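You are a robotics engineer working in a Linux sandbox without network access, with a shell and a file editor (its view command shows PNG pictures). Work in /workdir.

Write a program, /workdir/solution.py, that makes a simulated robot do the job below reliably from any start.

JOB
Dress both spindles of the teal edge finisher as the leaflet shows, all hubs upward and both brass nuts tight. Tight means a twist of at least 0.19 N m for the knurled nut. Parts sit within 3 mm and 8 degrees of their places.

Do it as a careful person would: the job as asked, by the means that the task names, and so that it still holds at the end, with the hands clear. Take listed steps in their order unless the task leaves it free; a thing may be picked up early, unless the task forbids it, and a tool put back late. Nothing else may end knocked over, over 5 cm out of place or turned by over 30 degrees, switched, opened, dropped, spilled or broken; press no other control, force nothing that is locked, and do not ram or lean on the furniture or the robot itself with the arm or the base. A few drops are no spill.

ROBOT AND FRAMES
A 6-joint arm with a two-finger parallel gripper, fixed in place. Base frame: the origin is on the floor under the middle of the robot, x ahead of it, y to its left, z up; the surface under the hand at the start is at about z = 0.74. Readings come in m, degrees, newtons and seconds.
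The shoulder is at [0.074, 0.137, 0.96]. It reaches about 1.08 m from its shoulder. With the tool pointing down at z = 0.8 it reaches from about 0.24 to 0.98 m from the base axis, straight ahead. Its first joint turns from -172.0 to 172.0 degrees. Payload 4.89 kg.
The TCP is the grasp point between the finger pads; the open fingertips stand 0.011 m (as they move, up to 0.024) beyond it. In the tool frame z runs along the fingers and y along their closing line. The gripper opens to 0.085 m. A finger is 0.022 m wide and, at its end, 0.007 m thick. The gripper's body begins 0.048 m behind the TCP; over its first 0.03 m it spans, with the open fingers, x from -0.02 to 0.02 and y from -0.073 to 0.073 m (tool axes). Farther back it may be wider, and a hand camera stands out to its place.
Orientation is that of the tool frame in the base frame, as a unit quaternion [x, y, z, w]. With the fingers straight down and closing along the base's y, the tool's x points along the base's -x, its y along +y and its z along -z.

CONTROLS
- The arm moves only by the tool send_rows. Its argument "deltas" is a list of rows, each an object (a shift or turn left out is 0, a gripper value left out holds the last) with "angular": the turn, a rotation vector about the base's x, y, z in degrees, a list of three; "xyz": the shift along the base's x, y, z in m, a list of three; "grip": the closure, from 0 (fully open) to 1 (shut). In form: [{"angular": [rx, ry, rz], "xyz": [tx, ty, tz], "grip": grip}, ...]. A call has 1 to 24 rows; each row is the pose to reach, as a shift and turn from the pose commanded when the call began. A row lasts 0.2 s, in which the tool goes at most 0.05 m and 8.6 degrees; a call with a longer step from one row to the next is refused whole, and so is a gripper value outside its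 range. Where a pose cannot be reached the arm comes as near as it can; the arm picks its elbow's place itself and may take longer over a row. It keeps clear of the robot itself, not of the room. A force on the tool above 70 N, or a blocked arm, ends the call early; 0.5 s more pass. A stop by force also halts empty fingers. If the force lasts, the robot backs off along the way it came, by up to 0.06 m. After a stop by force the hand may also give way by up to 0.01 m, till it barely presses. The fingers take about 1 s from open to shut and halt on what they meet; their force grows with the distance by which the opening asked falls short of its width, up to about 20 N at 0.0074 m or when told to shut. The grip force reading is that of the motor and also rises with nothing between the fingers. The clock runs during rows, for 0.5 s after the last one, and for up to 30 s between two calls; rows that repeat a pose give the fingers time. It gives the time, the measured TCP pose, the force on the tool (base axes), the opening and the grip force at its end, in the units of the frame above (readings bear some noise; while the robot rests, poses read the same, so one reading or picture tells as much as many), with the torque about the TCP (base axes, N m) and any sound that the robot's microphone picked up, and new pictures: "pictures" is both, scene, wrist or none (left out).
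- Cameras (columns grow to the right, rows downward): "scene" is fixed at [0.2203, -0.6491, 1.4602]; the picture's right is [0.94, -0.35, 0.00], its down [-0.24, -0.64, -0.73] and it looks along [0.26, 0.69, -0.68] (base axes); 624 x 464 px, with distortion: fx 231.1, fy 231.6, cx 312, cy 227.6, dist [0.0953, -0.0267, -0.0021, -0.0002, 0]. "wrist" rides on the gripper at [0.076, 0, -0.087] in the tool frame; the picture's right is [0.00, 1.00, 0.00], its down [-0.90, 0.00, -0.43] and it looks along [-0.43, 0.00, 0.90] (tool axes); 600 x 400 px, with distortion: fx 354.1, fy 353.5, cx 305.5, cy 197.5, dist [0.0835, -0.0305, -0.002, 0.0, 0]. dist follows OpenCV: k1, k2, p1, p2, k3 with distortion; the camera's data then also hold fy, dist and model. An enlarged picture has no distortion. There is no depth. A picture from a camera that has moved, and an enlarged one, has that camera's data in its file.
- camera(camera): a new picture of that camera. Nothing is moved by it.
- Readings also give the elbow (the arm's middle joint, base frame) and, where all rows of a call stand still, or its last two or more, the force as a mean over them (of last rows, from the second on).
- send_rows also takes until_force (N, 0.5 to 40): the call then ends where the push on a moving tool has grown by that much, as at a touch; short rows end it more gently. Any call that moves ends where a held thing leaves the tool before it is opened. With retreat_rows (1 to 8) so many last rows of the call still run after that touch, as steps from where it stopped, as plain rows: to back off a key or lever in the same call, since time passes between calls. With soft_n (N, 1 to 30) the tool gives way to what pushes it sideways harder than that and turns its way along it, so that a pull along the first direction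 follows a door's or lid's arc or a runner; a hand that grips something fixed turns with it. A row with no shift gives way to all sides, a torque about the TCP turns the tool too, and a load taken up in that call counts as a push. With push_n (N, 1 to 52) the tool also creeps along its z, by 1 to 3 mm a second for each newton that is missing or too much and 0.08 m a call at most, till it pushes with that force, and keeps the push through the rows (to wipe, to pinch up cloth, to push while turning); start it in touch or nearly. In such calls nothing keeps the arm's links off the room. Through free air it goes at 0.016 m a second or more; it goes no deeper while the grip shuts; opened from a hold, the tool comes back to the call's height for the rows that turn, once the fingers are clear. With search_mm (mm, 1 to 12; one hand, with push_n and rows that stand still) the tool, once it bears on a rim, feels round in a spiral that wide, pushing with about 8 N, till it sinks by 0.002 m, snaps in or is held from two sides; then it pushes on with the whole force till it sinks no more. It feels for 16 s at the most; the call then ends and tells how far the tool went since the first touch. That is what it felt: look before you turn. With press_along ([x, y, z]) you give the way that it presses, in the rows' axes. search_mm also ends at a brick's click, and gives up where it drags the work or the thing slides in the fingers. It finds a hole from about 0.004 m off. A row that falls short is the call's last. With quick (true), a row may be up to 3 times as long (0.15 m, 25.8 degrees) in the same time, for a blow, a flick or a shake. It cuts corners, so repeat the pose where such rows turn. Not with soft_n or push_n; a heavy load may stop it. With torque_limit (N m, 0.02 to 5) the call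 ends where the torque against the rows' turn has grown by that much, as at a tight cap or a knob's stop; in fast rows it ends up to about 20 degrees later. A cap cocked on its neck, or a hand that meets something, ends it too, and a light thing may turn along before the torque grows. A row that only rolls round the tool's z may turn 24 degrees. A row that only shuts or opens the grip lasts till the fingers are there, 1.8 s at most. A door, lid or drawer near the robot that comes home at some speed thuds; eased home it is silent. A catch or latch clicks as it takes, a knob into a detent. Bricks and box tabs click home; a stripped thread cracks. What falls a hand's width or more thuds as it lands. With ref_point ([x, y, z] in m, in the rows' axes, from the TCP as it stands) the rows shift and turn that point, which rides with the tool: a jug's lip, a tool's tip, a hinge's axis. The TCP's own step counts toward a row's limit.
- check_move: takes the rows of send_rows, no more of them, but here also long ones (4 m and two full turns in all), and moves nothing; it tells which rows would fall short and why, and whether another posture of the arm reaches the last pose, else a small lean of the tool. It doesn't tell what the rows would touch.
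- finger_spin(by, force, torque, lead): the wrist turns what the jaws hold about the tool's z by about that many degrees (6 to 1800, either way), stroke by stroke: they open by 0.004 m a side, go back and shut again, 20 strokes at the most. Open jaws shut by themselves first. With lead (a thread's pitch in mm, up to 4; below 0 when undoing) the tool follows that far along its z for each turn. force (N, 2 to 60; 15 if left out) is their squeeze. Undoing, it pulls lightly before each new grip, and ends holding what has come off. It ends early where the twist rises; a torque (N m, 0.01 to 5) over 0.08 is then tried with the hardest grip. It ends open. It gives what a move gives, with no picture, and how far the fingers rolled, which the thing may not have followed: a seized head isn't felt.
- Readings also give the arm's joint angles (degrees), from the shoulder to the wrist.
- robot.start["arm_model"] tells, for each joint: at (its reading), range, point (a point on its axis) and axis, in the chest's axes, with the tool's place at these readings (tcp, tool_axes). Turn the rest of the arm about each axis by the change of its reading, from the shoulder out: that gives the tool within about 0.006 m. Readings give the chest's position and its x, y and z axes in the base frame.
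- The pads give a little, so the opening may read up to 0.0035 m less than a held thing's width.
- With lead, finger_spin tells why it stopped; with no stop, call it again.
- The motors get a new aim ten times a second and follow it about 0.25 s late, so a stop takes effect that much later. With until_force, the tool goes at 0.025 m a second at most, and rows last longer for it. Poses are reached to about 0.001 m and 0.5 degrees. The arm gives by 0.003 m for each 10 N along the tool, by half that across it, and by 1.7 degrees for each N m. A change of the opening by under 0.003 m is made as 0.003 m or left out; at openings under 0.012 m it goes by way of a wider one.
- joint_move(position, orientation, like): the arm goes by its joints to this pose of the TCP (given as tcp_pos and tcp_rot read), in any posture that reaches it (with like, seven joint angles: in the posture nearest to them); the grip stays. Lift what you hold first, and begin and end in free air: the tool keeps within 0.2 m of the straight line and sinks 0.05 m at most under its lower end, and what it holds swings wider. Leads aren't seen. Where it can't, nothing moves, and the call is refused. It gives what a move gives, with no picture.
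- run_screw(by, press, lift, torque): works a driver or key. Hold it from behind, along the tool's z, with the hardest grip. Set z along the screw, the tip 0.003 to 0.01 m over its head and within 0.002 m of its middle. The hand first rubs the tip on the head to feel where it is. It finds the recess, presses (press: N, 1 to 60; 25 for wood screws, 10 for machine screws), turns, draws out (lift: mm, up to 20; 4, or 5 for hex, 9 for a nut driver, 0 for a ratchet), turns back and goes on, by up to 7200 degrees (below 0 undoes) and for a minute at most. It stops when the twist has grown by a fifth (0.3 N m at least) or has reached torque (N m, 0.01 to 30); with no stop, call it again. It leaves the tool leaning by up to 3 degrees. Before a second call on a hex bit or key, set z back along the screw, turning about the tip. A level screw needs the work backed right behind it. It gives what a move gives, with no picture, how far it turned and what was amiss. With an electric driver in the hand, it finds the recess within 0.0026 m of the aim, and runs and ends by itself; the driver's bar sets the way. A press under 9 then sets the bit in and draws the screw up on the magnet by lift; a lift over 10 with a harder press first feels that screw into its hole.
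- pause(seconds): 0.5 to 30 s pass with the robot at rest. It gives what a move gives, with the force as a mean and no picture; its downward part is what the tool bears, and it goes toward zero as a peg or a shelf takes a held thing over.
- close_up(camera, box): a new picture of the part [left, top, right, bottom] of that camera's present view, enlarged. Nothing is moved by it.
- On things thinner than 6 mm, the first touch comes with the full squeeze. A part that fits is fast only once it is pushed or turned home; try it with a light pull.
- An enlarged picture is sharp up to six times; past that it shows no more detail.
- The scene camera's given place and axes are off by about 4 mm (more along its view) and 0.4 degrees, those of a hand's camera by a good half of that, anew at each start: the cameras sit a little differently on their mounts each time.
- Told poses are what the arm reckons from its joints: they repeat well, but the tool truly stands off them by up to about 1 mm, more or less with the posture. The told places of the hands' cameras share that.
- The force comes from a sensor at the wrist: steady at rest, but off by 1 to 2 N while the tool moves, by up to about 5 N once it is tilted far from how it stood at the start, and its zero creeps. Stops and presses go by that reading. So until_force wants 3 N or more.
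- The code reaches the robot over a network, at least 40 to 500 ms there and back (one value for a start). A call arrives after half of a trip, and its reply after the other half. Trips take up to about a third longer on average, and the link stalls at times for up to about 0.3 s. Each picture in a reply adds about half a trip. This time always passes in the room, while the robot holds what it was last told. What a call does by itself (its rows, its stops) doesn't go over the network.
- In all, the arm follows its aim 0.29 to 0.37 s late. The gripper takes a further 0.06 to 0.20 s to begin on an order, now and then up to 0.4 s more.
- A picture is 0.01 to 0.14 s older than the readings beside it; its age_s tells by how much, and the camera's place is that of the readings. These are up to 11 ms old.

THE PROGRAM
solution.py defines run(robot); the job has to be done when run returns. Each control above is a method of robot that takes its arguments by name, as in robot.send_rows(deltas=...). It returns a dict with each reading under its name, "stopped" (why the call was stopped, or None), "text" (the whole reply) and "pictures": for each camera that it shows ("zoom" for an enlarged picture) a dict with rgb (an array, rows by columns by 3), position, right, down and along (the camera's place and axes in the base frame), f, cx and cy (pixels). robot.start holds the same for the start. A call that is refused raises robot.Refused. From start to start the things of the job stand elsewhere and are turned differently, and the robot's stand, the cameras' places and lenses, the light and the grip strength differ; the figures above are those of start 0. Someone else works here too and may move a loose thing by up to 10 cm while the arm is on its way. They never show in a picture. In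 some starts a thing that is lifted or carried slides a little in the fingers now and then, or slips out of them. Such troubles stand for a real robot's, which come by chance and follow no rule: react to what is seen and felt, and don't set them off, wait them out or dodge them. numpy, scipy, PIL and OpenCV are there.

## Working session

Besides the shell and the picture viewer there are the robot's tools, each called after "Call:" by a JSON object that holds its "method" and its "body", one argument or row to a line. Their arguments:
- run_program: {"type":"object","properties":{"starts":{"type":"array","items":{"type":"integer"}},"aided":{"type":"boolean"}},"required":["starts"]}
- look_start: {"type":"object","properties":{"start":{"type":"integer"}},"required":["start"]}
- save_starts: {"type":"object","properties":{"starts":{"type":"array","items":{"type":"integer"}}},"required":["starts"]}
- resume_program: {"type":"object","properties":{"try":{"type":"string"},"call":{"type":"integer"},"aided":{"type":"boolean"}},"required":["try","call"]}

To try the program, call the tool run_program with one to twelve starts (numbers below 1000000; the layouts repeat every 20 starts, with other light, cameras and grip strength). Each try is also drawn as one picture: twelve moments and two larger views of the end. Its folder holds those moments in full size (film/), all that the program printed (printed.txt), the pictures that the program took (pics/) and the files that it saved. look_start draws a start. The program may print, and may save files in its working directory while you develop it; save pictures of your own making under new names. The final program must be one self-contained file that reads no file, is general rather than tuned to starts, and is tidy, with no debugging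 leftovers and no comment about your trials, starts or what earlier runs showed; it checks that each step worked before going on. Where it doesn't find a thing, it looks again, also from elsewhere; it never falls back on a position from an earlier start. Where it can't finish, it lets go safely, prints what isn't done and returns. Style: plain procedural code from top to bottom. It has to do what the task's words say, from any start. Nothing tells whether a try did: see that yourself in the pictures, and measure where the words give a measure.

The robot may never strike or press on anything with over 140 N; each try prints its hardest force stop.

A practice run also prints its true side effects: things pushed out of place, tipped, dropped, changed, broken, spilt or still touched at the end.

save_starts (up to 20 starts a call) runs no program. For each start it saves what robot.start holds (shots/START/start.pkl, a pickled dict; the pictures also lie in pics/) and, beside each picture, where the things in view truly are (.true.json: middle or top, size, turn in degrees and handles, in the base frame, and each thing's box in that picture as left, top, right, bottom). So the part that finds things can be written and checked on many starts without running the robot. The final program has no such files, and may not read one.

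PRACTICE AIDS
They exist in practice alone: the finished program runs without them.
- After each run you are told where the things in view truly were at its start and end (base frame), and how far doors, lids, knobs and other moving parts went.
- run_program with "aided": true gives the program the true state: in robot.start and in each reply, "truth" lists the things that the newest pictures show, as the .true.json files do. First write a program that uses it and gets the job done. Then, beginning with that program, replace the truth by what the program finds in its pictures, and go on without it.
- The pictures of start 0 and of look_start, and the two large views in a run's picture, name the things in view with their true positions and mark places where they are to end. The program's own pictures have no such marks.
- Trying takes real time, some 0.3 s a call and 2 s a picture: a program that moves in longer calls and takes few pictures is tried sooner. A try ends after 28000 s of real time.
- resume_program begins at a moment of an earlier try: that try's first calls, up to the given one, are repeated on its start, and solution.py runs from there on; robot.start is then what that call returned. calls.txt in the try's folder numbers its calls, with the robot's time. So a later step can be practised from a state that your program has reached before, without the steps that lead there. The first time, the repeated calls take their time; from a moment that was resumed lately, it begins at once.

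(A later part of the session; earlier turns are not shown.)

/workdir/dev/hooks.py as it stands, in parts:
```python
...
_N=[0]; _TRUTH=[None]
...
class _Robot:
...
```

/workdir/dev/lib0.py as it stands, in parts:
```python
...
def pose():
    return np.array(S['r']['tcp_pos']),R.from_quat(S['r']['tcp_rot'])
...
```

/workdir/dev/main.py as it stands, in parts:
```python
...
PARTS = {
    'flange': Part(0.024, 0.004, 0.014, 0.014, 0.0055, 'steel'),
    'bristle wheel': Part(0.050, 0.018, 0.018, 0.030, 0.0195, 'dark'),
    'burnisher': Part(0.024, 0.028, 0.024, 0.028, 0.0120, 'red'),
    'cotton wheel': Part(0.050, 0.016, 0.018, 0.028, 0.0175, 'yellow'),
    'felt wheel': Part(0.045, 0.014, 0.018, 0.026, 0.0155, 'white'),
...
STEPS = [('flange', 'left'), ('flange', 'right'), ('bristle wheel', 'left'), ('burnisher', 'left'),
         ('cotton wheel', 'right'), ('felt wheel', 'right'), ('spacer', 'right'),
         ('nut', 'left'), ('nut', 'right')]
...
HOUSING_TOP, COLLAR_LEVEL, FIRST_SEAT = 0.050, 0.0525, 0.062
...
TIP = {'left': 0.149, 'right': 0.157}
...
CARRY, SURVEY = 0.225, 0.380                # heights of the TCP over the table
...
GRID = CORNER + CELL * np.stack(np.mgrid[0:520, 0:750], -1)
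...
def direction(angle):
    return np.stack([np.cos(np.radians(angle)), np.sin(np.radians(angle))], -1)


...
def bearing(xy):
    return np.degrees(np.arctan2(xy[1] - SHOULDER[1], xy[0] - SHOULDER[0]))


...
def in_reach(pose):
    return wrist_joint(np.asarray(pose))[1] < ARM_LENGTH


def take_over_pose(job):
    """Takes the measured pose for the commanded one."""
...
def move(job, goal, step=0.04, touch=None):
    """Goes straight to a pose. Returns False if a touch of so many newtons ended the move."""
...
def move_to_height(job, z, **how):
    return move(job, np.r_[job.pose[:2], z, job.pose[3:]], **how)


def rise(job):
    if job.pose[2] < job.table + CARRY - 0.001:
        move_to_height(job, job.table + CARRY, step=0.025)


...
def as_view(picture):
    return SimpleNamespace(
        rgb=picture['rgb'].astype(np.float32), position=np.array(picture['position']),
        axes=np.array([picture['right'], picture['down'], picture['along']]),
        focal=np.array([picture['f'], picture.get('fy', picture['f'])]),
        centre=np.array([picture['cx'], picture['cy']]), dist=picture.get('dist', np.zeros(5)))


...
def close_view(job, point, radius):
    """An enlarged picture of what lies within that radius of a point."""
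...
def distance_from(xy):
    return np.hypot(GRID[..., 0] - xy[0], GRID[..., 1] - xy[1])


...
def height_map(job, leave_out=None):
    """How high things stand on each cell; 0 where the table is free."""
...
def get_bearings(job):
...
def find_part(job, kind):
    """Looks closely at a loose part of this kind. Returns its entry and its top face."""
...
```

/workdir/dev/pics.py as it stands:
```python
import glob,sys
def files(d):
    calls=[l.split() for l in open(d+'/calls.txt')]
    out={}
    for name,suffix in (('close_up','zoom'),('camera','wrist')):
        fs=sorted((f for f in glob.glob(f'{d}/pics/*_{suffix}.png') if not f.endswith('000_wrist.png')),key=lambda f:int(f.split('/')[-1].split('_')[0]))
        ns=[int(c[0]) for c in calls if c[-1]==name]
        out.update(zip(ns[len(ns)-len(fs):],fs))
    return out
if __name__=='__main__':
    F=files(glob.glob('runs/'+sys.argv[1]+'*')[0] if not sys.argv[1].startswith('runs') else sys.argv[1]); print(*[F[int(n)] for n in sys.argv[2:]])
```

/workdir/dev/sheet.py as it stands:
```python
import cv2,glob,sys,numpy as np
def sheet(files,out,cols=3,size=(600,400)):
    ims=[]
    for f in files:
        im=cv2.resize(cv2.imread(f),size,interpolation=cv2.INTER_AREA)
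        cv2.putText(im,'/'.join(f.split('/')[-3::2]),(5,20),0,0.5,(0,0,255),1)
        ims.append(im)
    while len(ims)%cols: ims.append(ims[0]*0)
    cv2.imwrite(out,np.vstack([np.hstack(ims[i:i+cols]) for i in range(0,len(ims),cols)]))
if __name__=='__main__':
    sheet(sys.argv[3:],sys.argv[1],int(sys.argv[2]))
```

```bash
cd /workdir && python3 dev/sheet.py dev/a.png 3 $(python3 dev/pics.py 013_start207 26 28 30 54 62 130) && cat dev/exp3.py | head -60; tail -40 runs/013_start207/printed.txt | cut -c1-250
```

```text
def txt(r): return ' | '.join(l for l in r['text'].split('\n') if not l.startswith(('joint','elbow','chest')))
def run(robot):
    init(robot)
    name='knurled nut'
    for k,z in ((0,0.8745),):
        move(robot,[*SP[k],0.96],0,grip=G(0.05))
        move(robot,[*SP[k],z+0.003+ext(0.034)])
        r=robot.camera(camera='wrist'); print(tr(r,name,SP[k]))
        r=grip(robot,1.0); print('grip',short(r))
        for i in range(1,16):
            r=move(robot,S['p'],-1.0*i); print(i,short(r),r.get('sound'))
            if i%3==0: print(tr(robot.camera(camera='wrist'),name,SP[k]))
            if abs(r['wrist_torque'][2])>0.5: break
        y=S['yaw']
        for i in range(1,25):
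            r=move(robot,S['p'],y+1.0*i); print(-i,short(r))
            if i%4==0: print(tr(robot.camera(camera='wrist'),name,SP[k]))
        r=move(robot,S['p'],S['yaw']-60,turn=1.5,torque_limit=0.25); print(txt(r))
        print(tr(robot.camera(camera='wrist'),name,SP[k]))
        r=grip(robot,G(0.05)); print('open',short(r))
  [129] t=273.4 p=[0.7882, -0.1202, 0.9643] F=[0.6, -0.2, -0.3] T=[0.03, 0.1, 0.0] w=0.0852 g=0.0  
  [130] truth [('steel flange', [0.817, -0.125, 0.809], 150.0, 0), ('bristle wheel', [0.792, 0.261, 0.755], -33.0, 0), ('grooved burnisher', [0.643, 0.17, 0.754], 122.0, 0), ('steel flange', [0.817, 0.025, 0.809], 150.0, 0)]
  [130] height_on_spindle (flange, right) -> 0.8014
===== bristle wheel left t 273.4 call 130
  [132] t=278.0 p=[0.7925, 0.262, 0.9646] F=[0.2, -1.0, 0.3] T=[0.12, 0.02, 0.01] w=0.0852 g=0.0  
  [134] truth [('steel flange', [0.817, -0.125, 0.809], 150.0, 0), ('bristle wheel', [0.792, 0.261, 0.755], -33.0, 0), ('grooved burnisher', [0.643, 0.17, 0.754], 122.0, 0), ('steel flange', [0.817, 0.025, 0.809], 150.0, 0)]
  [134] search ([0.7927, 0.2606, 0.7694, 0.0, 0.0, -2.0], 0.9910)
  [134] fit_outline () -> ([0.7928, 0.2606, 0.7694, 0.0, 0.0, -2.7353], 1.0000)
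  [134] find_part (bristle wheel) -> ({kind=bristle wheel, xy=[0.7928, 0.2606], floor=0.7394, score=0.9477}, [0.7928, 0.2606, 0.7694, 0.0, 0.0, -2.7353])
  [134] plan_grasp () -> [0.7928, 0.2606, 0.7824, 19.5771, 0.0]
  [136] t=282.6 p=[0.7924, 0.2605, 0.9644] F=[0.7, -0.3, 0.1] T=[0.04, 0.11, -0.01] w=0.0483 g=0.1  
  [137] t=288.4 p=[0.7927, 0.2606, 0.8462] F=[-0.1, 0.1, 0.5] T=[-0.03, -0.01, 0.0] w=0.048 g=0.0  
  [138] t=292.2 p=[0.7928, 0.2607, 0.7829] F=[0.3, -0.3, 0.2] T=[0.03, 0.03, 0.02] w=0.048 g=0.0  
  [139] truth [('steel flange', [0.817, -0.125, 0.809], 150.0, 0), ('bristle wheel', [0.792, 0.261, 0.755], -33.0, 0), ('grooved burnisher', [0.643, 0.17, 0.754], 122.0, 0), ('steel flange', [0.817, 0.025, 0.809], 150.0, 0)]
  [139] search ([0.7918, 0.2606, 0.7694, 0.0, 0.0, -2.0], 0.9890)
  [139] fit_outline () -> ([0.7919, 0.2606, 0.7694, 0.0, 0.0, -3.5748], 0.7963)
  [141] t=295.4 p=[0.7921, 0.2601, 0.7827] F=[0.3, 0.2, 0.7] T=[-0.05, 0.05, 0.01] w=0.0357 g=31.9  
  [144] truth [('steel flange', [0.817, -0.125, 0.809], 150.0, 0), ('bristle wheel', [0.818, 0.025, 0.936], -29.0, 0), ('grooved burnisher', [0.643, 0.17, 0.754], 122.0, 0), ('steel flange', [0.817, 0.025, 0.809], 150.0, 0)]
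  [144] search ([0.8179, 0.0254, 0.951, 23.1516, 0.0, -22.0], 0.9659)
  [144] search ([0.8179, 0.0254, 0.9511, 23.1516, -8.0, -18.0], 0.6346)
  [144] search ([0.8179, 0.0252, 0.951, 23.1516, 8.0, -22.0], 0.7497)
  [144] search ([0.8215, 0.0269, 0.946, 23.1516, 0.0, -22.0], 0.9133)
  [144] search ([0.8211, 0.0267, 0.9465, 23.1516, -8.0, -22.0], 0.8386)
  [144] search ([0.8213, 0.027, 0.9454, 23.1516, 8.0, -22.0], 0.5935)
  [144] fit_outline () -> ([0.819, 0.0258, 0.9497, 23.1516, 0.0029, -22.5203], 1.0000)
  [144] measure_held () -> [0.819, 0.0258, 0.9497, 23.1516, 0.0029, -22.5203]
  [146] t=308.2 p=[0.8167, 0.0246, 0.8938] F=[0.2, -0.3, -0.6] T=[0.04, 0.06, 0.01] w=0.0357 g=32.3  
  [147] t=311.4 p=[0.817, 0.0247, 0.8643] F=[-0.1, -0.6, 1.2] T=[0.07, -0.01, 0.01] w=0.0357 g=31.7 stopped in row 13: TOUCH 
  [150] t=315.6 p=[0.8167, 0.0247, 0.8642] F=[1.0, -0.8, 0.2] T=[0.15, 0.08, -0.04] w=0.0357 g=31.5 stopped in row 4: TOUCH 
  [153] t=320.0 p=[0.8166, 0.0245, 0.864] F=[0.3, 0.0, 0.5] T=[0.0, -0.01, 0.01] w=0.0357 g=31.4 stopped in row 4: TOUCH 
  [156] t=324.3 p=[0.8168, 0.0244, 0.8664] F=[0.5, 0.1, -0.5] T=[0.02, -0.06, -0.07] w=0.0357 g=31.7 stopped in row 2: TOUCH 
  [159] t=329.0 p=[0.8167, 0.0249, 0.8669] F=[1.7, 0.2, -3.8] T=[0.25, 0.06, 0.09] w=0.036 g=31.8 stopped in row 3: TOUCH 
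  [162] t=333.3 p=[0.8174, 0.0249, 0.8719] F=[0.2, -0.2, -0.4] T=[0.2, -0.14, -0.08] w=0.0357 g=31.9 stopped in row 1: TOUCH 
  [165] t=337.9 p=[0.8173, 0.0249, 0.8715] F=[-0.1, 1.1, -1.2] T=[0.03, 0.37, 0.06] w=0.0357 g=31.9 stopped in row 1: TOUCH 
  [168] t=342.6 p=[0.8174, 0.0254, 0.8753] F=[0.6, 0.1, -0.1] T=[0.14, -0.02, -0.02] w=0.0357 g=31.4 stopped in row 1: TOUCH 
  [171] t=347.5 p=[0.8173, 0.0248, 0.8781] F=[1.7, -0.5, -0.9] T=[0.07, -0.16, 0.04] w=0.0357 g=31.5 stopped in row 1: TOUCH 
Trying again: the bristle wheel does not go on the spindle
  [172] t=349.0 p=[0.8166, 0.025, 0.9521] F=[0.5, -0.7, -0.6] T=[0.09, 0.09, -0.01] w=0.0 g=25.8 stopped in row 4: the held thing left the tool; the commanded pose is now the measured one 
Stopped: stopped in row 4: the held thing left the tool; the commanded pose is now the measured one
Not done: bristle wheel (left), burnisher (left), cotton wheel (right), felt wheel (right), spacer (right), nut (left), nut (right)
```

View /workdir/dev/a.png

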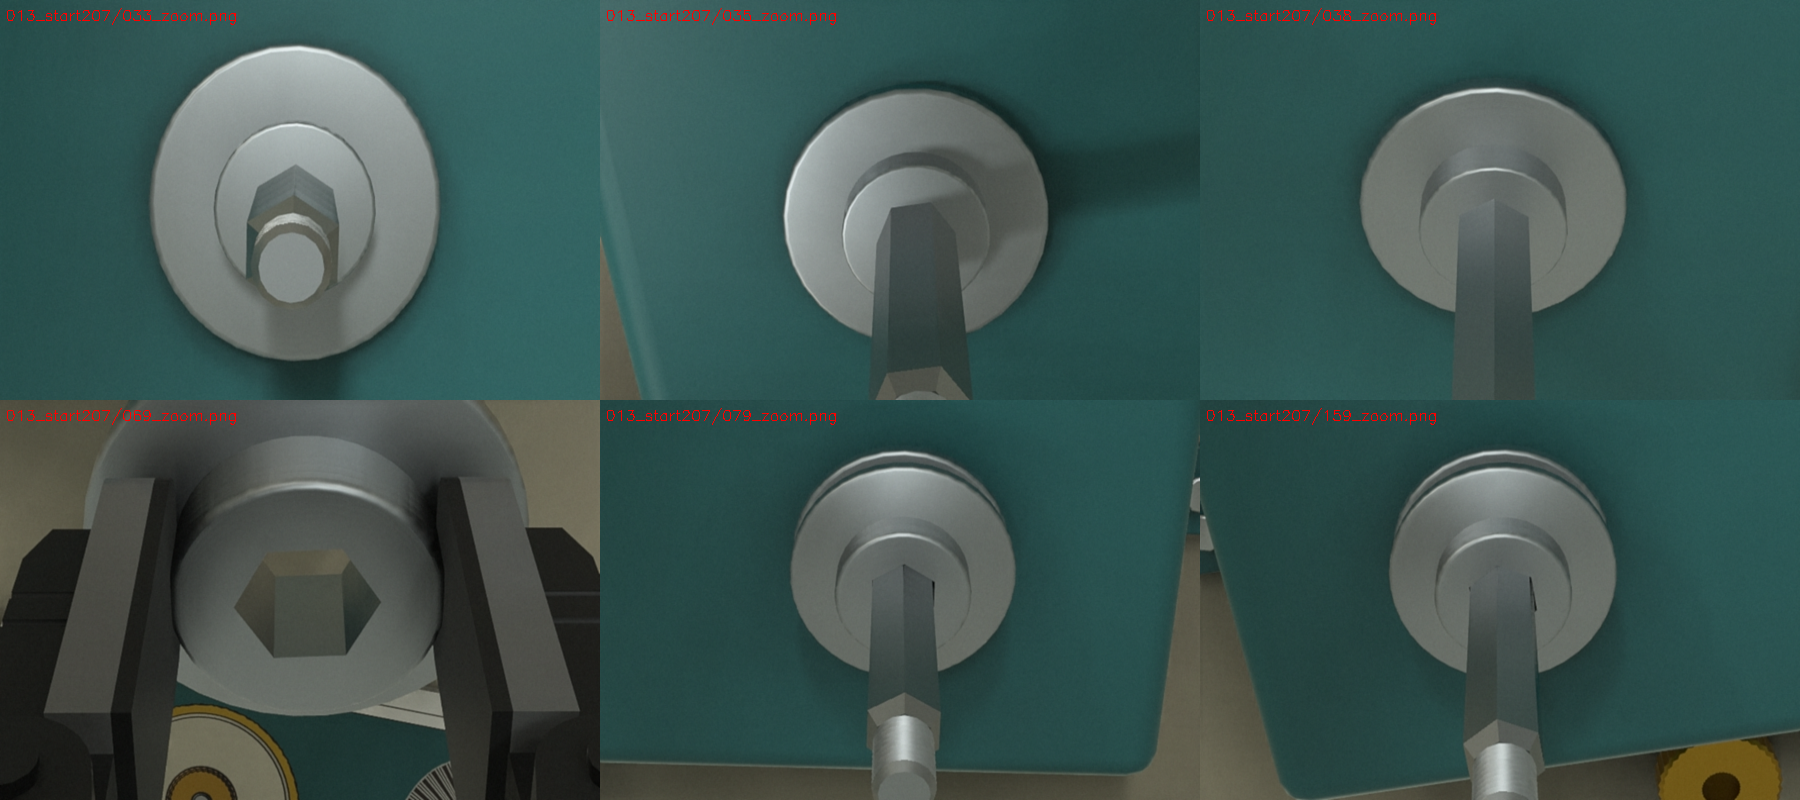

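```bash
cd /workdir && cat > dev/exp5.py <<'EOF'

def _exp(robot):
    job = SimpleNamespace(robot=robot, reading=robot.start, table=0.74, camera_error=np.zeros(6), held=None,
                          leaflet=np.zeros(GRID.shape[:2], np.uint8), loose=[], to_do=list(STEPS),
                          dressed={'left': [], 'right': []})
    take_over_pose(job)
    job.camera = as_view(robot.start['pictures']['wrist'])
    job.camera.position = job.rotation.inv().apply(job.camera.position - job.pose[:3])
    job.camera.axes = job.rotation.inv().apply(job.camera.axes)
    get_bearings(job)
    for side in ('right','left'):
        sp=job.spindles[side]; b=bearing(sp)
        move(job,[*sp,job.table+0.2,b,0])
        for turn in (-100,0,100):
            move(job,[*sp,job.table+TIP[side]+0.013,b+turn,0])
            close_view(job,np.r_[sp,job.table+TIP[side]],0.012); print('VIEW tip',side,turn,_N[0])
        for turn in (100,0,-100):
            move(job,[*sp-0.02*direction(b+turn),job.table+TIP[side]-0.03,b+turn,0],step=0.01,touch=8)
            close_view(job,np.r_[sp,job.table+COLLAR_LEVEL],0.032); print('VIEW low',side,turn,_N[0])
        move_to_height(job,job.table+0.2,step=0.02)
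    rise(job)
    done=0
    for kind in ('bristle wheel','cotton wheel','burnisher','felt wheel','flange','spacer','nut'):
        e=max((e for e in job.loose if e.kind==kind),key=lambda e:e.score)
        H=height_map(job,leave_out=e.xy); z=job.table+PARTS[kind].height+0.015
        if H[distance_from(e.xy)<0.075].max()>z-0.016 or H[distance_from(e.xy)<0.115].max()>z+0.04 or not in_reach([*e.xy,job.table+CARRY,bearing(e.xy)+90,0]) or not in_reach([*e.xy,job.table+CARRY,bearing(e.xy),0]): continue
        e,face=find_part(job,kind); print('VIEW hover',kind.split()[0],0,_N[0],*face)
        b=bearing(face)
        for turn in (0,90,-90):
            move(job,[*face[:2],z,b+turn,0],step=0.02)
            close_view(job,face[:3],0.016); print('VIEW near',kind.split()[0],turn,_N[0],*face)
        rise(job); done+=1
        if done==3: break
def run(robot):
    try: _exp(_Robot(robot))
    except Exception: print(_tb.format_exc())
EOF
cat dev/main.py dev/hooks.py dev/exp5.py > solution.py
```

```text
(no output)
```

Call:
{"method": "run_program", "body": {
  "starts": [207,200,202,203,204,205]
}}

```text
start 207: the program ran to its end; ended at 222 s after 105 calls; force stops 0; side effects: none; picture: runs/014_start207/film.png
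truly, at the start (base frame, m): steel flange middle [0.818, 0.384, 0.747], turned 138.0 degrees; bristle wheel middle [0.792, 0.261, 0.755], turned -33.0 degrees; grooved burnisher middle [0.643, 0.17, 0.754], turned 122.0 degrees; steel flange middle [0.653, 0.027, 0.747], turned 125.0 degrees; cotton wheel middle [0.958, -0.487, 0.754], turned 90.0 degrees; felt wheel middle [0.99, -0.177, 0.753], turned 34.0 degrees; spacer middle [0.735, -0.511, 0.746], turned 66.0 degrees; knurled nut middle [0.785, 0.146, 0.748], turned 171.0 degrees; knurled nut middle [0.909, -0.08, 0.748], turned -82.0 degrees
truly, at the end (base frame, m): steel flange middle [0.818, 0.384, 0.747], turned 138.0 degrees; bristle wheel middle [0.792, 0.261, 0.755], turned -33.0 degrees; grooved burnisher middle [0.643, 0.17, 0.754], turned 122.0 degrees; steel flange middle [0.653, 0.027, 0.747], turned 125.0 degrees; cotton wheel middle [0.958, -0.487, 0.754], turned 90.0 degrees; felt wheel middle [0.99, -0.177, 0.753], turned 34.0 degrees; spacer middle [0.735, -0.511, 0.746], turned 66.0 degrees; knurled nut middle [0.785, 0.146, 0.748], turned 171.0 degrees; knurled nut middle [0.909, -0.08, 0.748], turned -82.0 degrees
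  
VIEW low left -100 67
  [71] t=153.5 p=[0.7929, 0.2619, 0.9641] F=[0.6, -0.4, 0.0] T=[0.05, 0.09, -0.01] w=0.0852 g=0.1  
  [73] search ([0.7927, 0.2608, 0.7694, 0.0, 0.0, -2.0], 0.9917)
  [73] fit_outline () -> ([0.7928, 0.2608, 0.7694, 0.0, 0.0, -2.7099], 1.0000)
  [73] find_part (bristle wheel) -> ({kind=bristle wheel, xy=[0.7928, 0.2608], floor=0.7394, score=0.9469}, [0.7928, 0.2608, 0.7694, 0.0, 0.0, -2.7099])
VIEW hover bristle 0 73 0.7927716951908986 0.2608198024961406 0.7694000000000001 0.0 0.0 -2.709884455437433
VIEW near bristle 0 75 0.7927716951908986 0.2608198024961406 0.7694000000000001 0.0 0.0 -2.709884455437433
VIEW near bristle 90 77 0.7927716951908986 0.2608198024961406 0.7694000000000001 0.0 0.0 -2.709884455437433
VIEW near bristle -90 80 0.7927716951908986 0.2608198024961406 0.7694000000000001 0.0 0.0 -2.709884455437433
  [83] t=177.9 p=[0.6426, 0.1716, 0.9641] F=[0.6, -0.3, -0.6] T=[0.03, 0.09, -0.01] w=0.0852 g=0.1  
  [85] search ([0.6435, 0.1706, 0.7674, 0.0, 0.0, -30.0], 0.8570)
  [85] fit_outline () -> ([0.6435, 0.1707, 0.7674, 0.0, 0.0, -27.4994], 1.0000)
  [85] find_part (burnisher) -> ({kind=burnisher, xy=[0.6435, 0.1707], floor=0.7394, score=0.9071}, [0.6435, 0.1707, 0.7674, 0.0, 0.0, -27.4994])
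VIEW hover burnisher 0 85 0.643486562672911 0.1707081711569448 0.7674000000000001 0.0 0.0 -27.49942719816607
VIEW near burnisher 0 87 0.643486562672911 0.1707081711569448 0.7674000000000001 0.0 0.0 -27.49942719816607
VIEW near burnisher 90 89 0.643486562672911 0.1707081711569448 0.7674000000000001 0.0 0.0 -27.49942719816607
VIEW near burnisher -90 92 0.643486562672911 0.1707081711569448 0.7674000000000001 0.0 0.0 -27.49942719816607
  [95] t=202.1 p=[0.653, 0.027, 0.9645] F=[0.4, 0.1, -0.8] T=[-0.03, 0.07, 0.0] w=0.0852 g=0.1  
  [97] search ([0.6531, 0.027, 0.7534, 0.0, 0.0, -26.0], 0.9918)
  [97] fit_outline () -> ([0.6533, 0.027, 0.7534, 0.0, 0.0, -25.1765], 1.0000)
  [97] find_part (flange) -> ({kind=flange, xy=[0.6533, 0.027], floor=0.7394, score=0.9376}, [0.6533, 0.027, 0.7534, 0.0, 0.0, -25.1765])
VIEW hover flange 0 97 0.653301693722611 0.026995322077948483 0.7534000000000001 0.0 0.0 -25.176503105253932
VIEW near flange 0 99 0.653301693722611 0.026995322077948483 0.7534000000000001 0.0 0.0 -25.176503105253932
VIEW near flange 90 101 0.653301693722611 0.026995322077948483 0.7534000000000001 0.0 0.0 -25.176503105253932
VIEW near flange -90 104 0.653301693722611 0.026995322077948483 0.7534000000000001 0.0 0.0 -25.176503105253932

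start 200: the program ran to its end; ended at 210 s after 105 calls; force stops 0; side effects: none; picture: runs/014_start200/film.png
truly, at the start (base frame, m): steel flange middle [0.669, 0.329, 0.747], turned 99.0 degrees; bristle wheel middle [0.792, 0.291, 0.755], turned 97.0 degrees; grooved burnisher middle [0.508, 0.22, 0.754], turned -126.0 degrees; steel flange middle [0.862, 0.051, 0.747], turned 63.0 degrees; cotton wheel middle [0.509, -0.079, 0.754], turned 144.0 degrees; felt wheel middle [0.64, -0.257, 0.753], turned 19.0 degrees; spacer middle [0.839, -0.142, 0.746], turned -151.0 degrees; knurled nut middle [0.774, 0.468, 0.748], turned -72.0 degrees; knurled nut middle [0.57, 0.051, 0.748], turned 68.0 degrees
truly, at the end (base frame, m): steel flange middle [0.669, 0.329, 0.747], turned 99.0 degrees; bristle wheel middle [0.792, 0.291, 0.755], turned 97.0 degrees; grooved burnisher middle [0.508, 0.22, 0.754], turned -126.0 degrees; steel flange middle [0.862, 0.051, 0.747], turned 63.0 degrees; cotton wheel middle [0.451, -0.013, 0.754], turned 147.0 degrees; spacer middle [0.839, -0.142, 0.746], turned -151.0 degrees; knurled nut middle [0.774, 0.468, 0.748], turned -72.0 degrees; knurled nut middle [0.57, 0.051, 0.748], turned 68.0 degrees
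 left -100 67
  [71] t=144.4 p=[0.7923, 0.2881, 0.9645] F=[-0.1, -0.2, -0.3] T=[0.03, -0.02, 0.0] w=0.085 g=0.1  
  [73] search ([0.7923, 0.2908, 0.7693, 0.0, 0.0, 6.0], 0.9912)
  [73] fit_outline () -> ([0.7923, 0.2909, 0.7693, 0.0, 0.0, 6.5833], 1.0000)
  [73] find_part (bristle wheel) -> ({kind=bristle wheel, xy=[0.7923, 0.2909], floor=0.7393, score=0.9499}, [0.7923, 0.2909, 0.7693, 0.0, 0.0, 6.5833])
VIEW hover bristle 0 73 0.7923489042283646 0.2908591993814041 0.7693285714285715 0.0 0.0 6.583347196980965
VIEW near bristle 0 75 0.7923489042283646 0.2908591993814041 0.7693285714285715 0.0 0.0 6.583347196980965
VIEW near bristle 90 77 0.7923489042283646 0.2908591993814041 0.7693285714285715 0.0 0.0 6.583347196980965
VIEW near bristle -90 80 0.7923489042283646 0.2908591993814041 0.7693285714285715 0.0 0.0 6.583347196980965
  [83] t=167.3 p=[0.5122, -0.0822, 0.9641] F=[0.7, 0.0, 0.0] T=[0.0, 0.09, -0.01] w=0.085 g=0.0  
  [85] search ([0.5086, -0.0788, 0.7673, 0.0, 0.0, -6.0], 0.9894)
  [85] fit_outline () -> ([0.5087, -0.0789, 0.7673, 0.0, 0.0, -5.8401], 1.0000)
  [85] find_part (cotton wheel) -> ({kind=cotton wheel, xy=[0.5087, -0.0789], floor=0.7393, score=0.9449}, [0.5087, -0.0789, 0.7673, 0.0, 0.0, -5.8401])
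VIEW hover cotton 0 85 0.5086574831475249 -0.07886745539913974 0.7673285714285715 0.0 0.0 -5.840075751683797
VIEW near cotton 0 87 0.5086574831475249 -0.07886745539913974 0.7673285714285715 0.0 0.0 -5.840075751683797
VIEW near cotton 90 89 0.5086574831475249 -0.07886745539913974 0.7673285714285715 0.0 0.0 -5.840075751683797
VIEW near cotton -90 92 0.5086574831475249 -0.07886745539913974 0.7673285714285715 0.0 0.0 -5.840075751683797
  [95] t=191.3 p=[0.5096, 0.2168, 0.9642] F=[-0.2, 0.3, -0.1] T=[-0.02, -0.05, 0.0] w=0.085 g=0.1  
  [97] search ([0.5074, 0.2202, 0.7673, 0.0, 0.0, 26.0], 0.9149)
  [97] fit_outline () -> ([0.5075, 0.2202, 0.7673, 0.0, 0.0, 23.6346], 1.0000)
  [97] find_part (burnisher) -> ({kind=burnisher, xy=[0.5075, 0.2202], floor=0.7393, score=0.9076}, [0.5075, 0.2202, 0.7673, 0.0, 0.0, 23.6346])
VIEW hover burnisher 0 97 0.5074731012075437 0.22015800362023444 0.7673285714285715 0.0 0.0 23.63459863516412
VIEW near burnisher 0 99 0.5074731012075437 0.22015800362023444 0.7673285714285715 0.0 0.0 23.63459863516412
VIEW near burnisher 90 101 0.5074731012075437 0.22015800362023444 0.7673285714285715 0.0 0.0 23.63459863516412
VIEW near burnisher -90 104 0.5074731012075437 0.22015800362023444 0.7673285714285715 0.0 0.0 23.63459863516412

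start 202: the program ran to its end; ended at 202 s after 105 calls; force stops 0; side effects: none; picture: runs/014_start202/film.png
truly, at the start (base frame, m): steel flange middle [0.575, -0.056, 0.747], turned 68.0 degrees; bristle wheel middle [0.786, 0.361, 0.755], turned 129.0 degrees; grooved burnisher middle [0.517, 0.087, 0.754], turned -159.0 degrees; steel flange middle [0.903, -0.027, 0.747], turned 87.0 degrees; cotton wheel middle [0.665, -0.432, 0.754], turned 64.0 degrees; felt wheel middle [0.866, -0.194, 0.753], turned -97.0 degrees; spacer middle [0.675, -0.262, 0.746], turned 175.0 degrees; knurled nut middle [0.624, 0.242, 0.748], turned 33.0 degrees; knurled nut middle [0.661, -0.188, 0.748], turned 173.0 degrees
truly, at the end (base frame, m): steel flange middle [0.575, -0.056, 0.747], turned 68.0 degrees; bristle wheel middle [0.786, 0.361, 0.755], turned 129.0 degrees; grooved burnisher middle [0.517, 0.087, 0.754], turned -159.0 degrees; steel flange middle [0.903, -0.027, 0.747], turned 87.0 degrees; cotton wheel middle [0.665, -0.432, 0.754], turned 64.0 degrees; felt wheel middle [0.866, -0.194, 0.753], turned -97.0 degrees; spacer middle [0.675, -0.262, 0.746], turned 175.0 degrees; knurled nut middle [0.624, 0.242, 0.748], turned 33.0 degrees; knurled nut middle [0.661, -0.188, 0.748], turned 173.0 degrees
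[71] t=138.0 p=[0.7888, 0.3628, 0.9643] F=[0.1, -0.5, -0.3] T=[0.1, -0.02, 0.0] w=0.0851 g=0.1  
  [73] search ([0.7859, 0.3611, 0.7694, 0.0, 0.0, -22.0], 0.9911)
  [73] fit_outline () -> ([0.786, 0.361, 0.7694, 0.0, 0.0, -20.7797], 1.0000)
  [73] find_part (bristle wheel) -> ({kind=bristle wheel, xy=[0.786, 0.361], floor=0.7394, score=0.9480}, [0.786, 0.361, 0.7694, 0.0, 0.0, -20.7797])
VIEW hover bristle 0 73 0.7859736311311113 0.3610211842020256 0.7693642857142857 0.0 0.0 -20.779684158580967
VIEW near bristle 0 75 0.7859736311311113 0.3610211842020256 0.7693642857142857 0.0 0.0 -20.779684158580967
VIEW near bristle 90 77 0.7859736311311113 0.3610211842020256 0.7693642857142857 0.0 0.0 -20.779684158580967
VIEW near bristle -90 80 0.7859736311311113 0.3610211842020256 0.7693642857142857 0.0 0.0 -20.779684158580967
  [83] t=161.3 p=[0.6672, -0.431, 0.9646] F=[0.1, 0.7, 0.0] T=[-0.08, 0.0, 0.0] w=0.0851 g=0.0  
  [85] search ([0.6651, -0.4315, 0.7674, 0.0, 0.0, -26.0], 0.9944)
  [85] fit_outline () -> ([0.6651, -0.4316, 0.7674, 0.0, 0.0, -25.4324], 1.0000)
  [85] find_part (cotton wheel) -> ({kind=cotton wheel, xy=[0.6651, -0.4316], floor=0.7394, score=0.9455}, [0.6651, -0.4316, 0.7674, 0.0, 0.0, -25.4324])
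VIEW hover cotton 0 85 0.6651311379251228 -0.43161043867881327 0.7673642857142857 0.0 0.0 -25.432356772543997
VIEW near cotton 0 87 0.6651311379251228 -0.43161043867881327 0.7673642857142857 0.0 0.0 -25.432356772543997
VIEW near cotton 90 89 0.6651311379251228 -0.43161043867881327 0.7673642857142857 0.0 0.0 -25.432356772543997
VIEW near cotton -90 92 0.6651311379251228 -0.43161043867881327 0.7673642857142857 0.0 0.0 -25.432356772543997
  [95] t=184.5 p=[0.5203, 0.0883, 0.9643] F=[0.2, -0.7, -0.2] T=[0.14, 0.01, 0.01] w=0.0851 g=0.0  
  [97] search ([0.5175, 0.087, 0.7674, 0.0, 0.0, -6.0], 0.8939)
  [97] fit_outline () -> ([0.5174, 0.0871, 0.7674, 0.0, 0.0, -9.3209], 1.0000)
  [97] find_part (burnisher) -> ({kind=burnisher, xy=[0.5174, 0.0871], floor=0.7394, score=0.9141}, [0.5174, 0.0871, 0.7674, 0.0, 0.0, -9.3209])
VIEW hover burnisher 0 97 0.5174320489343855 0.08711794293936474 0.7673642857142857 0.0 0.0 -9.320891223818254
VIEW near burnisher 0 99 0.5174320489343855 0.08711794293936474 0.7673642857142857 0.0 0.0 -9.320891223818254
VIEW near burnisher 90 101 0.5174320489343855 0.08711794293936474 0.7673642857142857 0.0 0.0 -9.320891223818254
VIEW near burnisher -90 104 0.5174320489343855 0.08711794293936474 0.7673642857142857 0.0 0.0 -9.320891223818254

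start 203: the program ran to its end; ended at 209 s after 105 calls; force stops 0; side effects: none; picture: runs/014_start203/film.png
truly, at the start (base frame, m): steel flange middle [0.666, 0.318, 0.747], turned -108.0 degrees; bristle wheel middle [0.785, 0.298, 0.755], turned -163.0 degrees; grooved burnisher middle [0.604, 0.152, 0.754], turned 39.0 degrees; steel flange middle [0.538, -0.311, 0.747], turned 62.0 degrees; cotton wheel middle [0.763, -0.287, 0.754], turned -15.0 degrees; felt wheel middle [0.93, -0.043, 0.753], turned 32.0 degrees; spacer middle [0.549, -0.18, 0.746], turned -146.0 degrees; knurled nut middle [0.801, 0.196, 0.748], turned 12.0 degrees; knurled nut middle [0.621, -0.144, 0.748], turned 138.0 degrees
truly, at the end (base frame, m): steel flange middle [0.666, 0.318, 0.747], turned -108.0 degrees; bristle wheel middle [0.785, 0.298, 0.755], turned -163.0 degrees; grooved burnisher middle [0.604, 0.152, 0.754], turned 39.0 degrees; steel flange middle [0.538, -0.311, 0.747], turned 62.0 degrees; cotton wheel middle [0.763, -0.287, 0.754], turned -15.0 degrees; felt wheel middle [0.93, -0.043, 0.753], turned 32.0 degrees; spacer middle [0.549, -0.18, 0.746], turned -146.0 degrees; knurled nut middle [0.801, 0.196, 0.748], turned 12.0 degrees; knurled nut middle [0.621, -0.144, 0.748], turned 138.0 degrees
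ow left -100 67
  [71] t=144.1 p=[0.7866, 0.2967, 0.964] F=[0.5, -0.4, -0.1] T=[0.06, 0.08, 0.0] w=0.0853 g=0.0  
  [73] search ([0.7847, 0.2987, 0.7696, 0.0, 0.0, -14.0], 0.9858)
  [73] fit_outline () -> ([0.7848, 0.2987, 0.7696, 0.0, 0.0, -13.1638], 1.0000)
  [73] find_part (bristle wheel) -> ({kind=bristle wheel, xy=[0.7848, 0.2987], floor=0.7396, score=0.9481}, [0.7848, 0.2987, 0.7696, 0.0, 0.0, -13.1638])
VIEW hover bristle 0 73 0.784782325171071 0.29871909700446825 0.7696000000000001 0.0 0.0 -13.163804713874466
VIEW near bristle 0 75 0.784782325171071 0.29871909700446825 0.7696000000000001 0.0 0.0 -13.163804713874466
VIEW near bristle 90 77 0.784782325171071 0.29871909700446825 0.7696000000000001 0.0 0.0 -13.163804713874466
VIEW near bristle -90 80 0.784782325171071 0.29871909700446825 0.7696000000000001 0.0 0.0 -13.163804713874466
  [83] t=166.9 p=[0.7644, -0.2881, 0.9646] F=[0.2, -0.4, -0.5] T=[0.07, 0.05, 0.01] w=0.0853 g=0.1  
  [85] search ([0.7635, -0.2862, 0.7676, 0.0, 0.0, 14.0], 0.9875)
  [85] fit_outline () -> ([0.7634, -0.2863, 0.7676, 0.0, 0.0, 14.7206], 1.0000)
  [85] find_part (cotton wheel) -> ({kind=cotton wheel, xy=[0.7634, -0.2863], floor=0.7396, score=0.9444}, [0.7634, -0.2863, 0.7676, 0.0, 0.0, 14.7206])
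VIEW hover cotton 0 85 0.7634290089064423 -0.2862555504762735 0.7676000000000001 0.0 0.0 14.72060361041397
VIEW near cotton 0 87 0.7634290089064423 -0.2862555504762735 0.7676000000000001 0.0 0.0 14.72060361041397
VIEW near cotton 90 89 0.7634290089064423 -0.2862555504762735 0.7676000000000001 0.0 0.0 14.72060361041397
VIEW near cotton -90 92 0.7634290089064423 -0.2862555504762735 0.7676000000000001 0.0 0.0 14.72060361041397
  [95] t=190.6 p=[0.6047, 0.1484, 0.9643] F=[0.3, -1.0, -0.3] T=[0.14, 0.06, 0.01] w=0.0853 g=0.0  
  [97] search ([0.6041, 0.1525, 0.7676, 0.0, 0.0, 10.0], 0.8357)
  [97] fit_outline () -> ([0.604, 0.1525, 0.7676, 0.0, 0.0, 9.2189], 0.9815)
  [97] find_part (burnisher) -> ({kind=burnisher, xy=[0.604, 0.1525], floor=0.7396, score=0.9185}, [0.604, 0.1525, 0.7676, 0.0, 0.0, 9.2189])
VIEW hover burnisher 0 97 0.604038649015731 0.15252581552831213 0.7676000000000001 0.0 0.0 9.218869787168408
VIEW near burnisher 0 99 0.604038649015731 0.15252581552831213 0.7676000000000001 0.0 0.0 9.218869787168408
VIEW near burnisher 90 101 0.604038649015731 0.15252581552831213 0.7676000000000001 0.0 0.0 9.218869787168408
VIEW near burnisher -90 104 0.604038649015731 0.15252581552831213 0.7676000000000001 0.0 0.0 9.218869787168408

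start 204: the program ran to its end; ended at 202 s after 105 calls; force stops 0; side effects: none; picture: runs/014_start204/film.png
truly, at the start (base frame, m): steel flange middle [0.853, 0.039, 0.747], turned -133.0 degrees; bristle wheel middle [0.508, 0.052, 0.755], turned -110.0 degrees; grooved burnisher middle [0.721, 0.368, 0.754], turned 173.0 degrees; steel flange middle [0.557, -0.08, 0.747], turned -66.0 degrees; cotton wheel middle [0.827, -0.466, 0.754], turned -38.0 degrees; felt wheel middle [0.872, -0.137, 0.753], turned 179.0 degrees; spacer middle [0.512, -0.322, 0.746], turned -79.0 degrees; knurled nut middle [0.635, 0.228, 0.748], turned -114.0 degrees; knurled nut middle [0.599, -0.17, 0.748], turned -164.0 degrees
truly, at the end (base frame, m): steel flange middle [0.853, 0.039, 0.747], turned -133.0 degrees; bristle wheel middle [0.508, 0.052, 0.755], turned -110.0 degrees; grooved burnisher middle [0.721, 0.368, 0.754], turned 173.0 degrees; steel flange middle [0.557, -0.08, 0.747], turned -66.0 degrees; cotton wheel middle [0.827, -0.466, 0.754], turned -38.0 degrees; felt wheel middle [0.872, -0.137, 0.753], turned 179.0 degrees; spacer middle [0.512, -0.322, 0.746], turned -79.0 degrees; knurled nut middle [0.635, 0.228, 0.748], turned -114.0 degrees; knurled nut middle [0.599, -0.17, 0.748], turned -164.0 degrees
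52 g=0.0  
VIEW low left 0 65
  [66] t=131.2 p=[0.7182, 0.0949, 0.858] F=[-0.2, 0.3, 0.0] T=[-0.07, -0.02, 0.03] w=0.0852 g=0.1  
VIEW low left -100 67
  [71] t=139.4 p=[0.5085, 0.0523, 0.9638] F=[0.1, 0.7, 0.2] T=[-0.07, 0.03, 0.06] w=0.0852 g=0.1  
  [73] search ([0.5079, 0.0515, 0.7691, 0.0, 0.0, -18.0], 0.9872)
  [73] fit_outline () -> ([0.5079, 0.0514, 0.7691, 0.0, 0.0, -19.7168], 1.0000)
  [73] find_part (bristle wheel) -> ({kind=bristle wheel, xy=[0.5079, 0.0514], floor=0.7391, score=0.9492}, [0.5079, 0.0514, 0.7691, 0.0, 0.0, -19.7168])
VIEW hover bristle 0 73 0.5078753007830048 0.051421023205145924 0.7691 0.0 0.0 -19.7167725900791
VIEW near bristle 0 75 0.5078753007830048 0.051421023205145924 0.7691 0.0 0.0 -19.7167725900791
VIEW near bristle 90 77 0.5078753007830048 0.051421023205145924 0.7691 0.0 0.0 -19.7167725900791
VIEW near bristle -90 80 0.5078753007830048 0.051421023205145924 0.7691 0.0 0.0 -19.7167725900791
  [83] t=162.1 p=[0.7192, 0.371, 0.9641] F=[-0.1, -0.1, 0.0] T=[0.01, 0.0, -0.01] w=0.0852 g=0.1  
  [85] search ([0.7197, 0.3681, 0.7671, 0.0, 0.0, 22.0], 0.9166)
  [85] fit_outline () -> ([0.7198, 0.3681, 0.7671, 0.0, 0.0, 23.0456], 1.0000)
  [85] find_part (burnisher) -> ({kind=burnisher, xy=[0.7198, 0.3681], floor=0.7391, score=0.9271}, [0.7198, 0.3681, 0.7671, 0.0, 0.0, 23.0456])
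VIEW hover burnisher 0 85 0.719789481446105 0.3680955115770393 0.7671 0.0 0.0 23.045638566752302
VIEW near burnisher 0 87 0.719789481446105 0.3680955115770393 0.7671 0.0 0.0 23.045638566752302
VIEW near burnisher 90 89 0.719789481446105 0.3680955115770393 0.7671 0.0 0.0 23.045638566752302
VIEW near burnisher -90 92 0.719789481446105 0.3680955115770393 0.7671 0.0 0.0 23.045638566752302
  [95] t=184.2 p=[0.8699, -0.1369, 0.9637] F=[0.0, 0.2, -0.1] T=[-0.04, 0.04, 0.04] w=0.0852 g=0.1  
  [97] search ([0.8718, -0.1363, 0.7651, 0.0, 0.0, -30.0], 0.9915)
  [97] fit_outline () -> ([0.8717, -0.1363, 0.7651, 0.0, 0.0, -30.5656], 1.0000)
  [97] find_part (felt wheel) -> ({kind=felt wheel, xy=[0.8717, -0.1363], floor=0.7391, score=0.9301}, [0.8717, -0.1363, 0.7651, 0.0, 0.0, -30.5656])
VIEW hover felt 0 97 0.8717496725704361 -0.13629405879655512 0.7651 0.0 0.0 -30.565627274855395
VIEW near felt 0 99 0.8717496725704361 -0.13629405879655512 0.7651 0.0 0.0 -30.565627274855395
VIEW near felt 90 101 0.8717496725704361 -0.13629405879655512 0.7651 0.0 0.0 -30.565627274855395
VIEW near felt -90 104 0.8717496725704361 -0.13629405879655512 0.7651 0.0 0.0 -30.565627274855395

start 205: the program ran to its end; ended at 208 s after 105 calls; force stops 0; side effects: none; picture: runs/014_start205/film.png
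truly, at the start (base frame, m): steel flange middle [0.564, -0.042, 0.747], turned -102.0 degrees; bristle wheel middle [0.635, 0.374, 0.755], turned -43.0 degrees; grooved burnisher middle [0.589, 0.085, 0.754], turned -46.0 degrees; steel flange middle [0.918, -0.014, 0.747], turned -45.0 degrees; cotton wheel middle [0.572, -0.189, 0.754], turned 97.0 degrees; felt wheel middle [0.881, -0.208, 0.753], turned -14.0 degrees; spacer middle [0.609, -0.429, 0.746], turned -163.0 degrees; knurled nut middle [0.767, 0.445, 0.748], turned -168.0 degrees; knurled nut middle [0.699, -0.267, 0.748], turned 121.0 degrees
truly, at the end (base frame, m): steel flange middle [0.564, -0.042, 0.747], turned -102.0 degrees; bristle wheel middle [0.635, 0.374, 0.755], turned -43.0 degrees; grooved burnisher middle [0.551, 0.13, 0.754], turned -50.0 degrees; steel flange middle [0.918, -0.014, 0.747], turned -45.0 degrees; cotton wheel middle [0.572, -0.189, 0.754], turned 97.0 degrees; felt wheel middle [0.881, -0.208, 0.753], turned -14.0 degrees; spacer middle [0.609, -0.429, 0.746], turned -163.0 degrees; knurled nut middle [0.699, -0.267, 0.748], turned 121.0 degrees
0 67
  [71] t=143.5 p=[0.6327, 0.373, 0.9648] F=[0.8, 0.0, 0.5] T=[-0.02, 0.11, 0.01] w=0.0852 g=0.0  
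  [73] search ([0.634, 0.3741, 0.7693, 0.0, 0.0, -14.0], 0.9851)
  [73] fit_outline () -> ([0.6339, 0.3741, 0.7693, 0.0, 0.0, -13.0745], 1.0000)
  [73] find_part (bristle wheel) -> ({kind=bristle wheel, xy=[0.6339, 0.3741], floor=0.7393, score=0.9580}, [0.6339, 0.3741, 0.7693, 0.0, 0.0, -13.0745])
VIEW hover bristle 0 73 0.6339492500583181 0.3740863901829595 0.7693000000000001 0.0 0.0 -13.074513821442283
VIEW near bristle 0 75 0.6339492500583181 0.3740863901829595 0.7693000000000001 0.0 0.0 -13.074513821442283
VIEW near bristle 90 77 0.6339492500583181 0.3740863901829595 0.7693000000000001 0.0 0.0 -13.074513821442283
VIEW near bristle -90 80 0.6339492500583181 0.3740863901829595 0.7693000000000001 0.0 0.0 -13.074513821442283
  [83] t=166.6 p=[0.5724, -0.1908, 0.9641] F=[0.0, 0.2, 0.0] T=[-0.03, 0.01, 0.01] w=0.0852 g=0.0  
  [85] search ([0.5709, -0.1885, 0.7673, 0.0, 0.0, 6.0], 0.9860)
  [85] fit_outline () -> ([0.571, -0.1885, 0.7673, 0.0, 0.0, 7.4391], 1.0000)
  [85] find_part (cotton wheel) -> ({kind=cotton wheel, xy=[0.571, -0.1885], floor=0.7393, score=0.9461}, [0.571, -0.1885, 0.7673, 0.0, 0.0, 7.4391])
VIEW hover cotton 0 85 0.5709596596266382 -0.18847330959970018 0.7673000000000001 0.0 0.0 7.439052569481467
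VIEW near cotton 0 87 0.5709596596266382 -0.18847330959970018 0.7673000000000001 0.0 0.0 7.439052569481467
VIEW near cotton 90 89 0.5709596596266382 -0.18847330959970018 0.7673000000000001 0.0 0.0 7.439052569481467
VIEW near cotton -90 92 0.5709596596266382 -0.18847330959970018 0.7673000000000001 0.0 0.0 7.439052569481467
  [95] t=190.2 p=[0.5888, 0.0846, 0.9642] F=[0.6, -0.9, 0.5] T=[0.12, 0.06, -0.02] w=0.0852 g=0.1  
  [97] search ([0.5882, 0.085, 0.7673, 0.0, 0.0, -14.0], 0.8405)
  [97] fit_outline () -> ([0.5881, 0.0851, 0.7673, 0.0, 0.0, -15.5093], 1.0000)
  [97] find_part (burnisher) -> ({kind=burnisher, xy=[0.5881, 0.0851], floor=0.7393, score=0.9146}, [0.5881, 0.0851, 0.7673, 0.0, 0.0, -15.5093])
VIEW hover burnisher 0 97 0.5880696254126377 0.0850675595475533 0.7673000000000001 0.0 0.0 -15.509278143433697
VIEW near burnisher 0 99 0.5880696254126377 0.0850675595475533 0.7673000000000001 0.0 0.0 -15.509278143433697
VIEW near burnisher 90 101 0.5880696254126377 0.0850675595475533 0.7673000000000001 0.0 0.0 -15.509278143433697
VIEW near burnisher -90 104 0.5880696254126377 0.0850675595475533 0.7673000000000001 0.0 0.0 -15.509278143433697
```

```bash
cd /workdir && grep VIEW runs/014_start207/printed.txt | cut -c1-40 | head -14; python3 dev/sheet.py dev/a.png 4 $(python3 dev/pics.py 014_start207 43 45 47 49 51 53 57 59) $(python3 dev/pics.py 014_start203 43 45 47 49) 2>&1 | tail -1; cat runs/014_start207/calls.txt | sed -n 24,68p | tr '\n' ';'
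```

```text
VIEW tip right -100 43
VIEW tip right 0 45
VIEW tip right 100 47
VIEW low right 100 49
VIEW low right 0 51
VIEW low right -100 53
VIEW tip left -100 57
VIEW tip left 0 59
VIEW tip left 100 61
VIEW low left 100 63
VIEW low left 0 65
VIEW low left -100 67
VIEW hover bristle 0 73 0.79277169519089
VIEW near bristle 0 75 0.792771695190898
24 50.8 s send_rows;25 53.9 s send_rows;26 54.2 s close_up;27 58.5 s send_rows;28 58.7 s close_up;29 63.0 s send_rows;30 63.3 s close_up;31 67.5 s send_rows;32 67.8 s close_up;33 69.9 s send_rows;34 70.1 s close_up;35 74.5 s send_rows;36 74.7 s close_up;37 79.0 s send_rows;38 79.2 s close_up;39 83.5 s send_rows;40 83.8 s close_up;41 85.9 s send_rows;42 90.0 s send_rows;43 90.3 s close_up;44 94.5 s send_rows;45 94.8 s close_up;46 99.1 s send_rows;47 99.3 s close_up;48 102.5 s send_rows;49 102.8 s close_up;50 107.0 s send_rows;51 107.3 s close_up;52 111.5 s send_rows;53 111.8 s close_up;54 114.0 s send_rows;55 118.3 s send_rows;56 122.4 s send_rows;57 122.6 s close_up;58 126.9 s send_rows;59 127.1 s close_up;60 131.4 s send_rows;61 131.6 s close_up;62 134.8 s send_rows;63 135.0 s close_up;64 139.2 s send_rows;65 139.5 s close_up;66 143.8 s send_rows;67 144.0 s close_up;68 146.3 s send_rows;
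```

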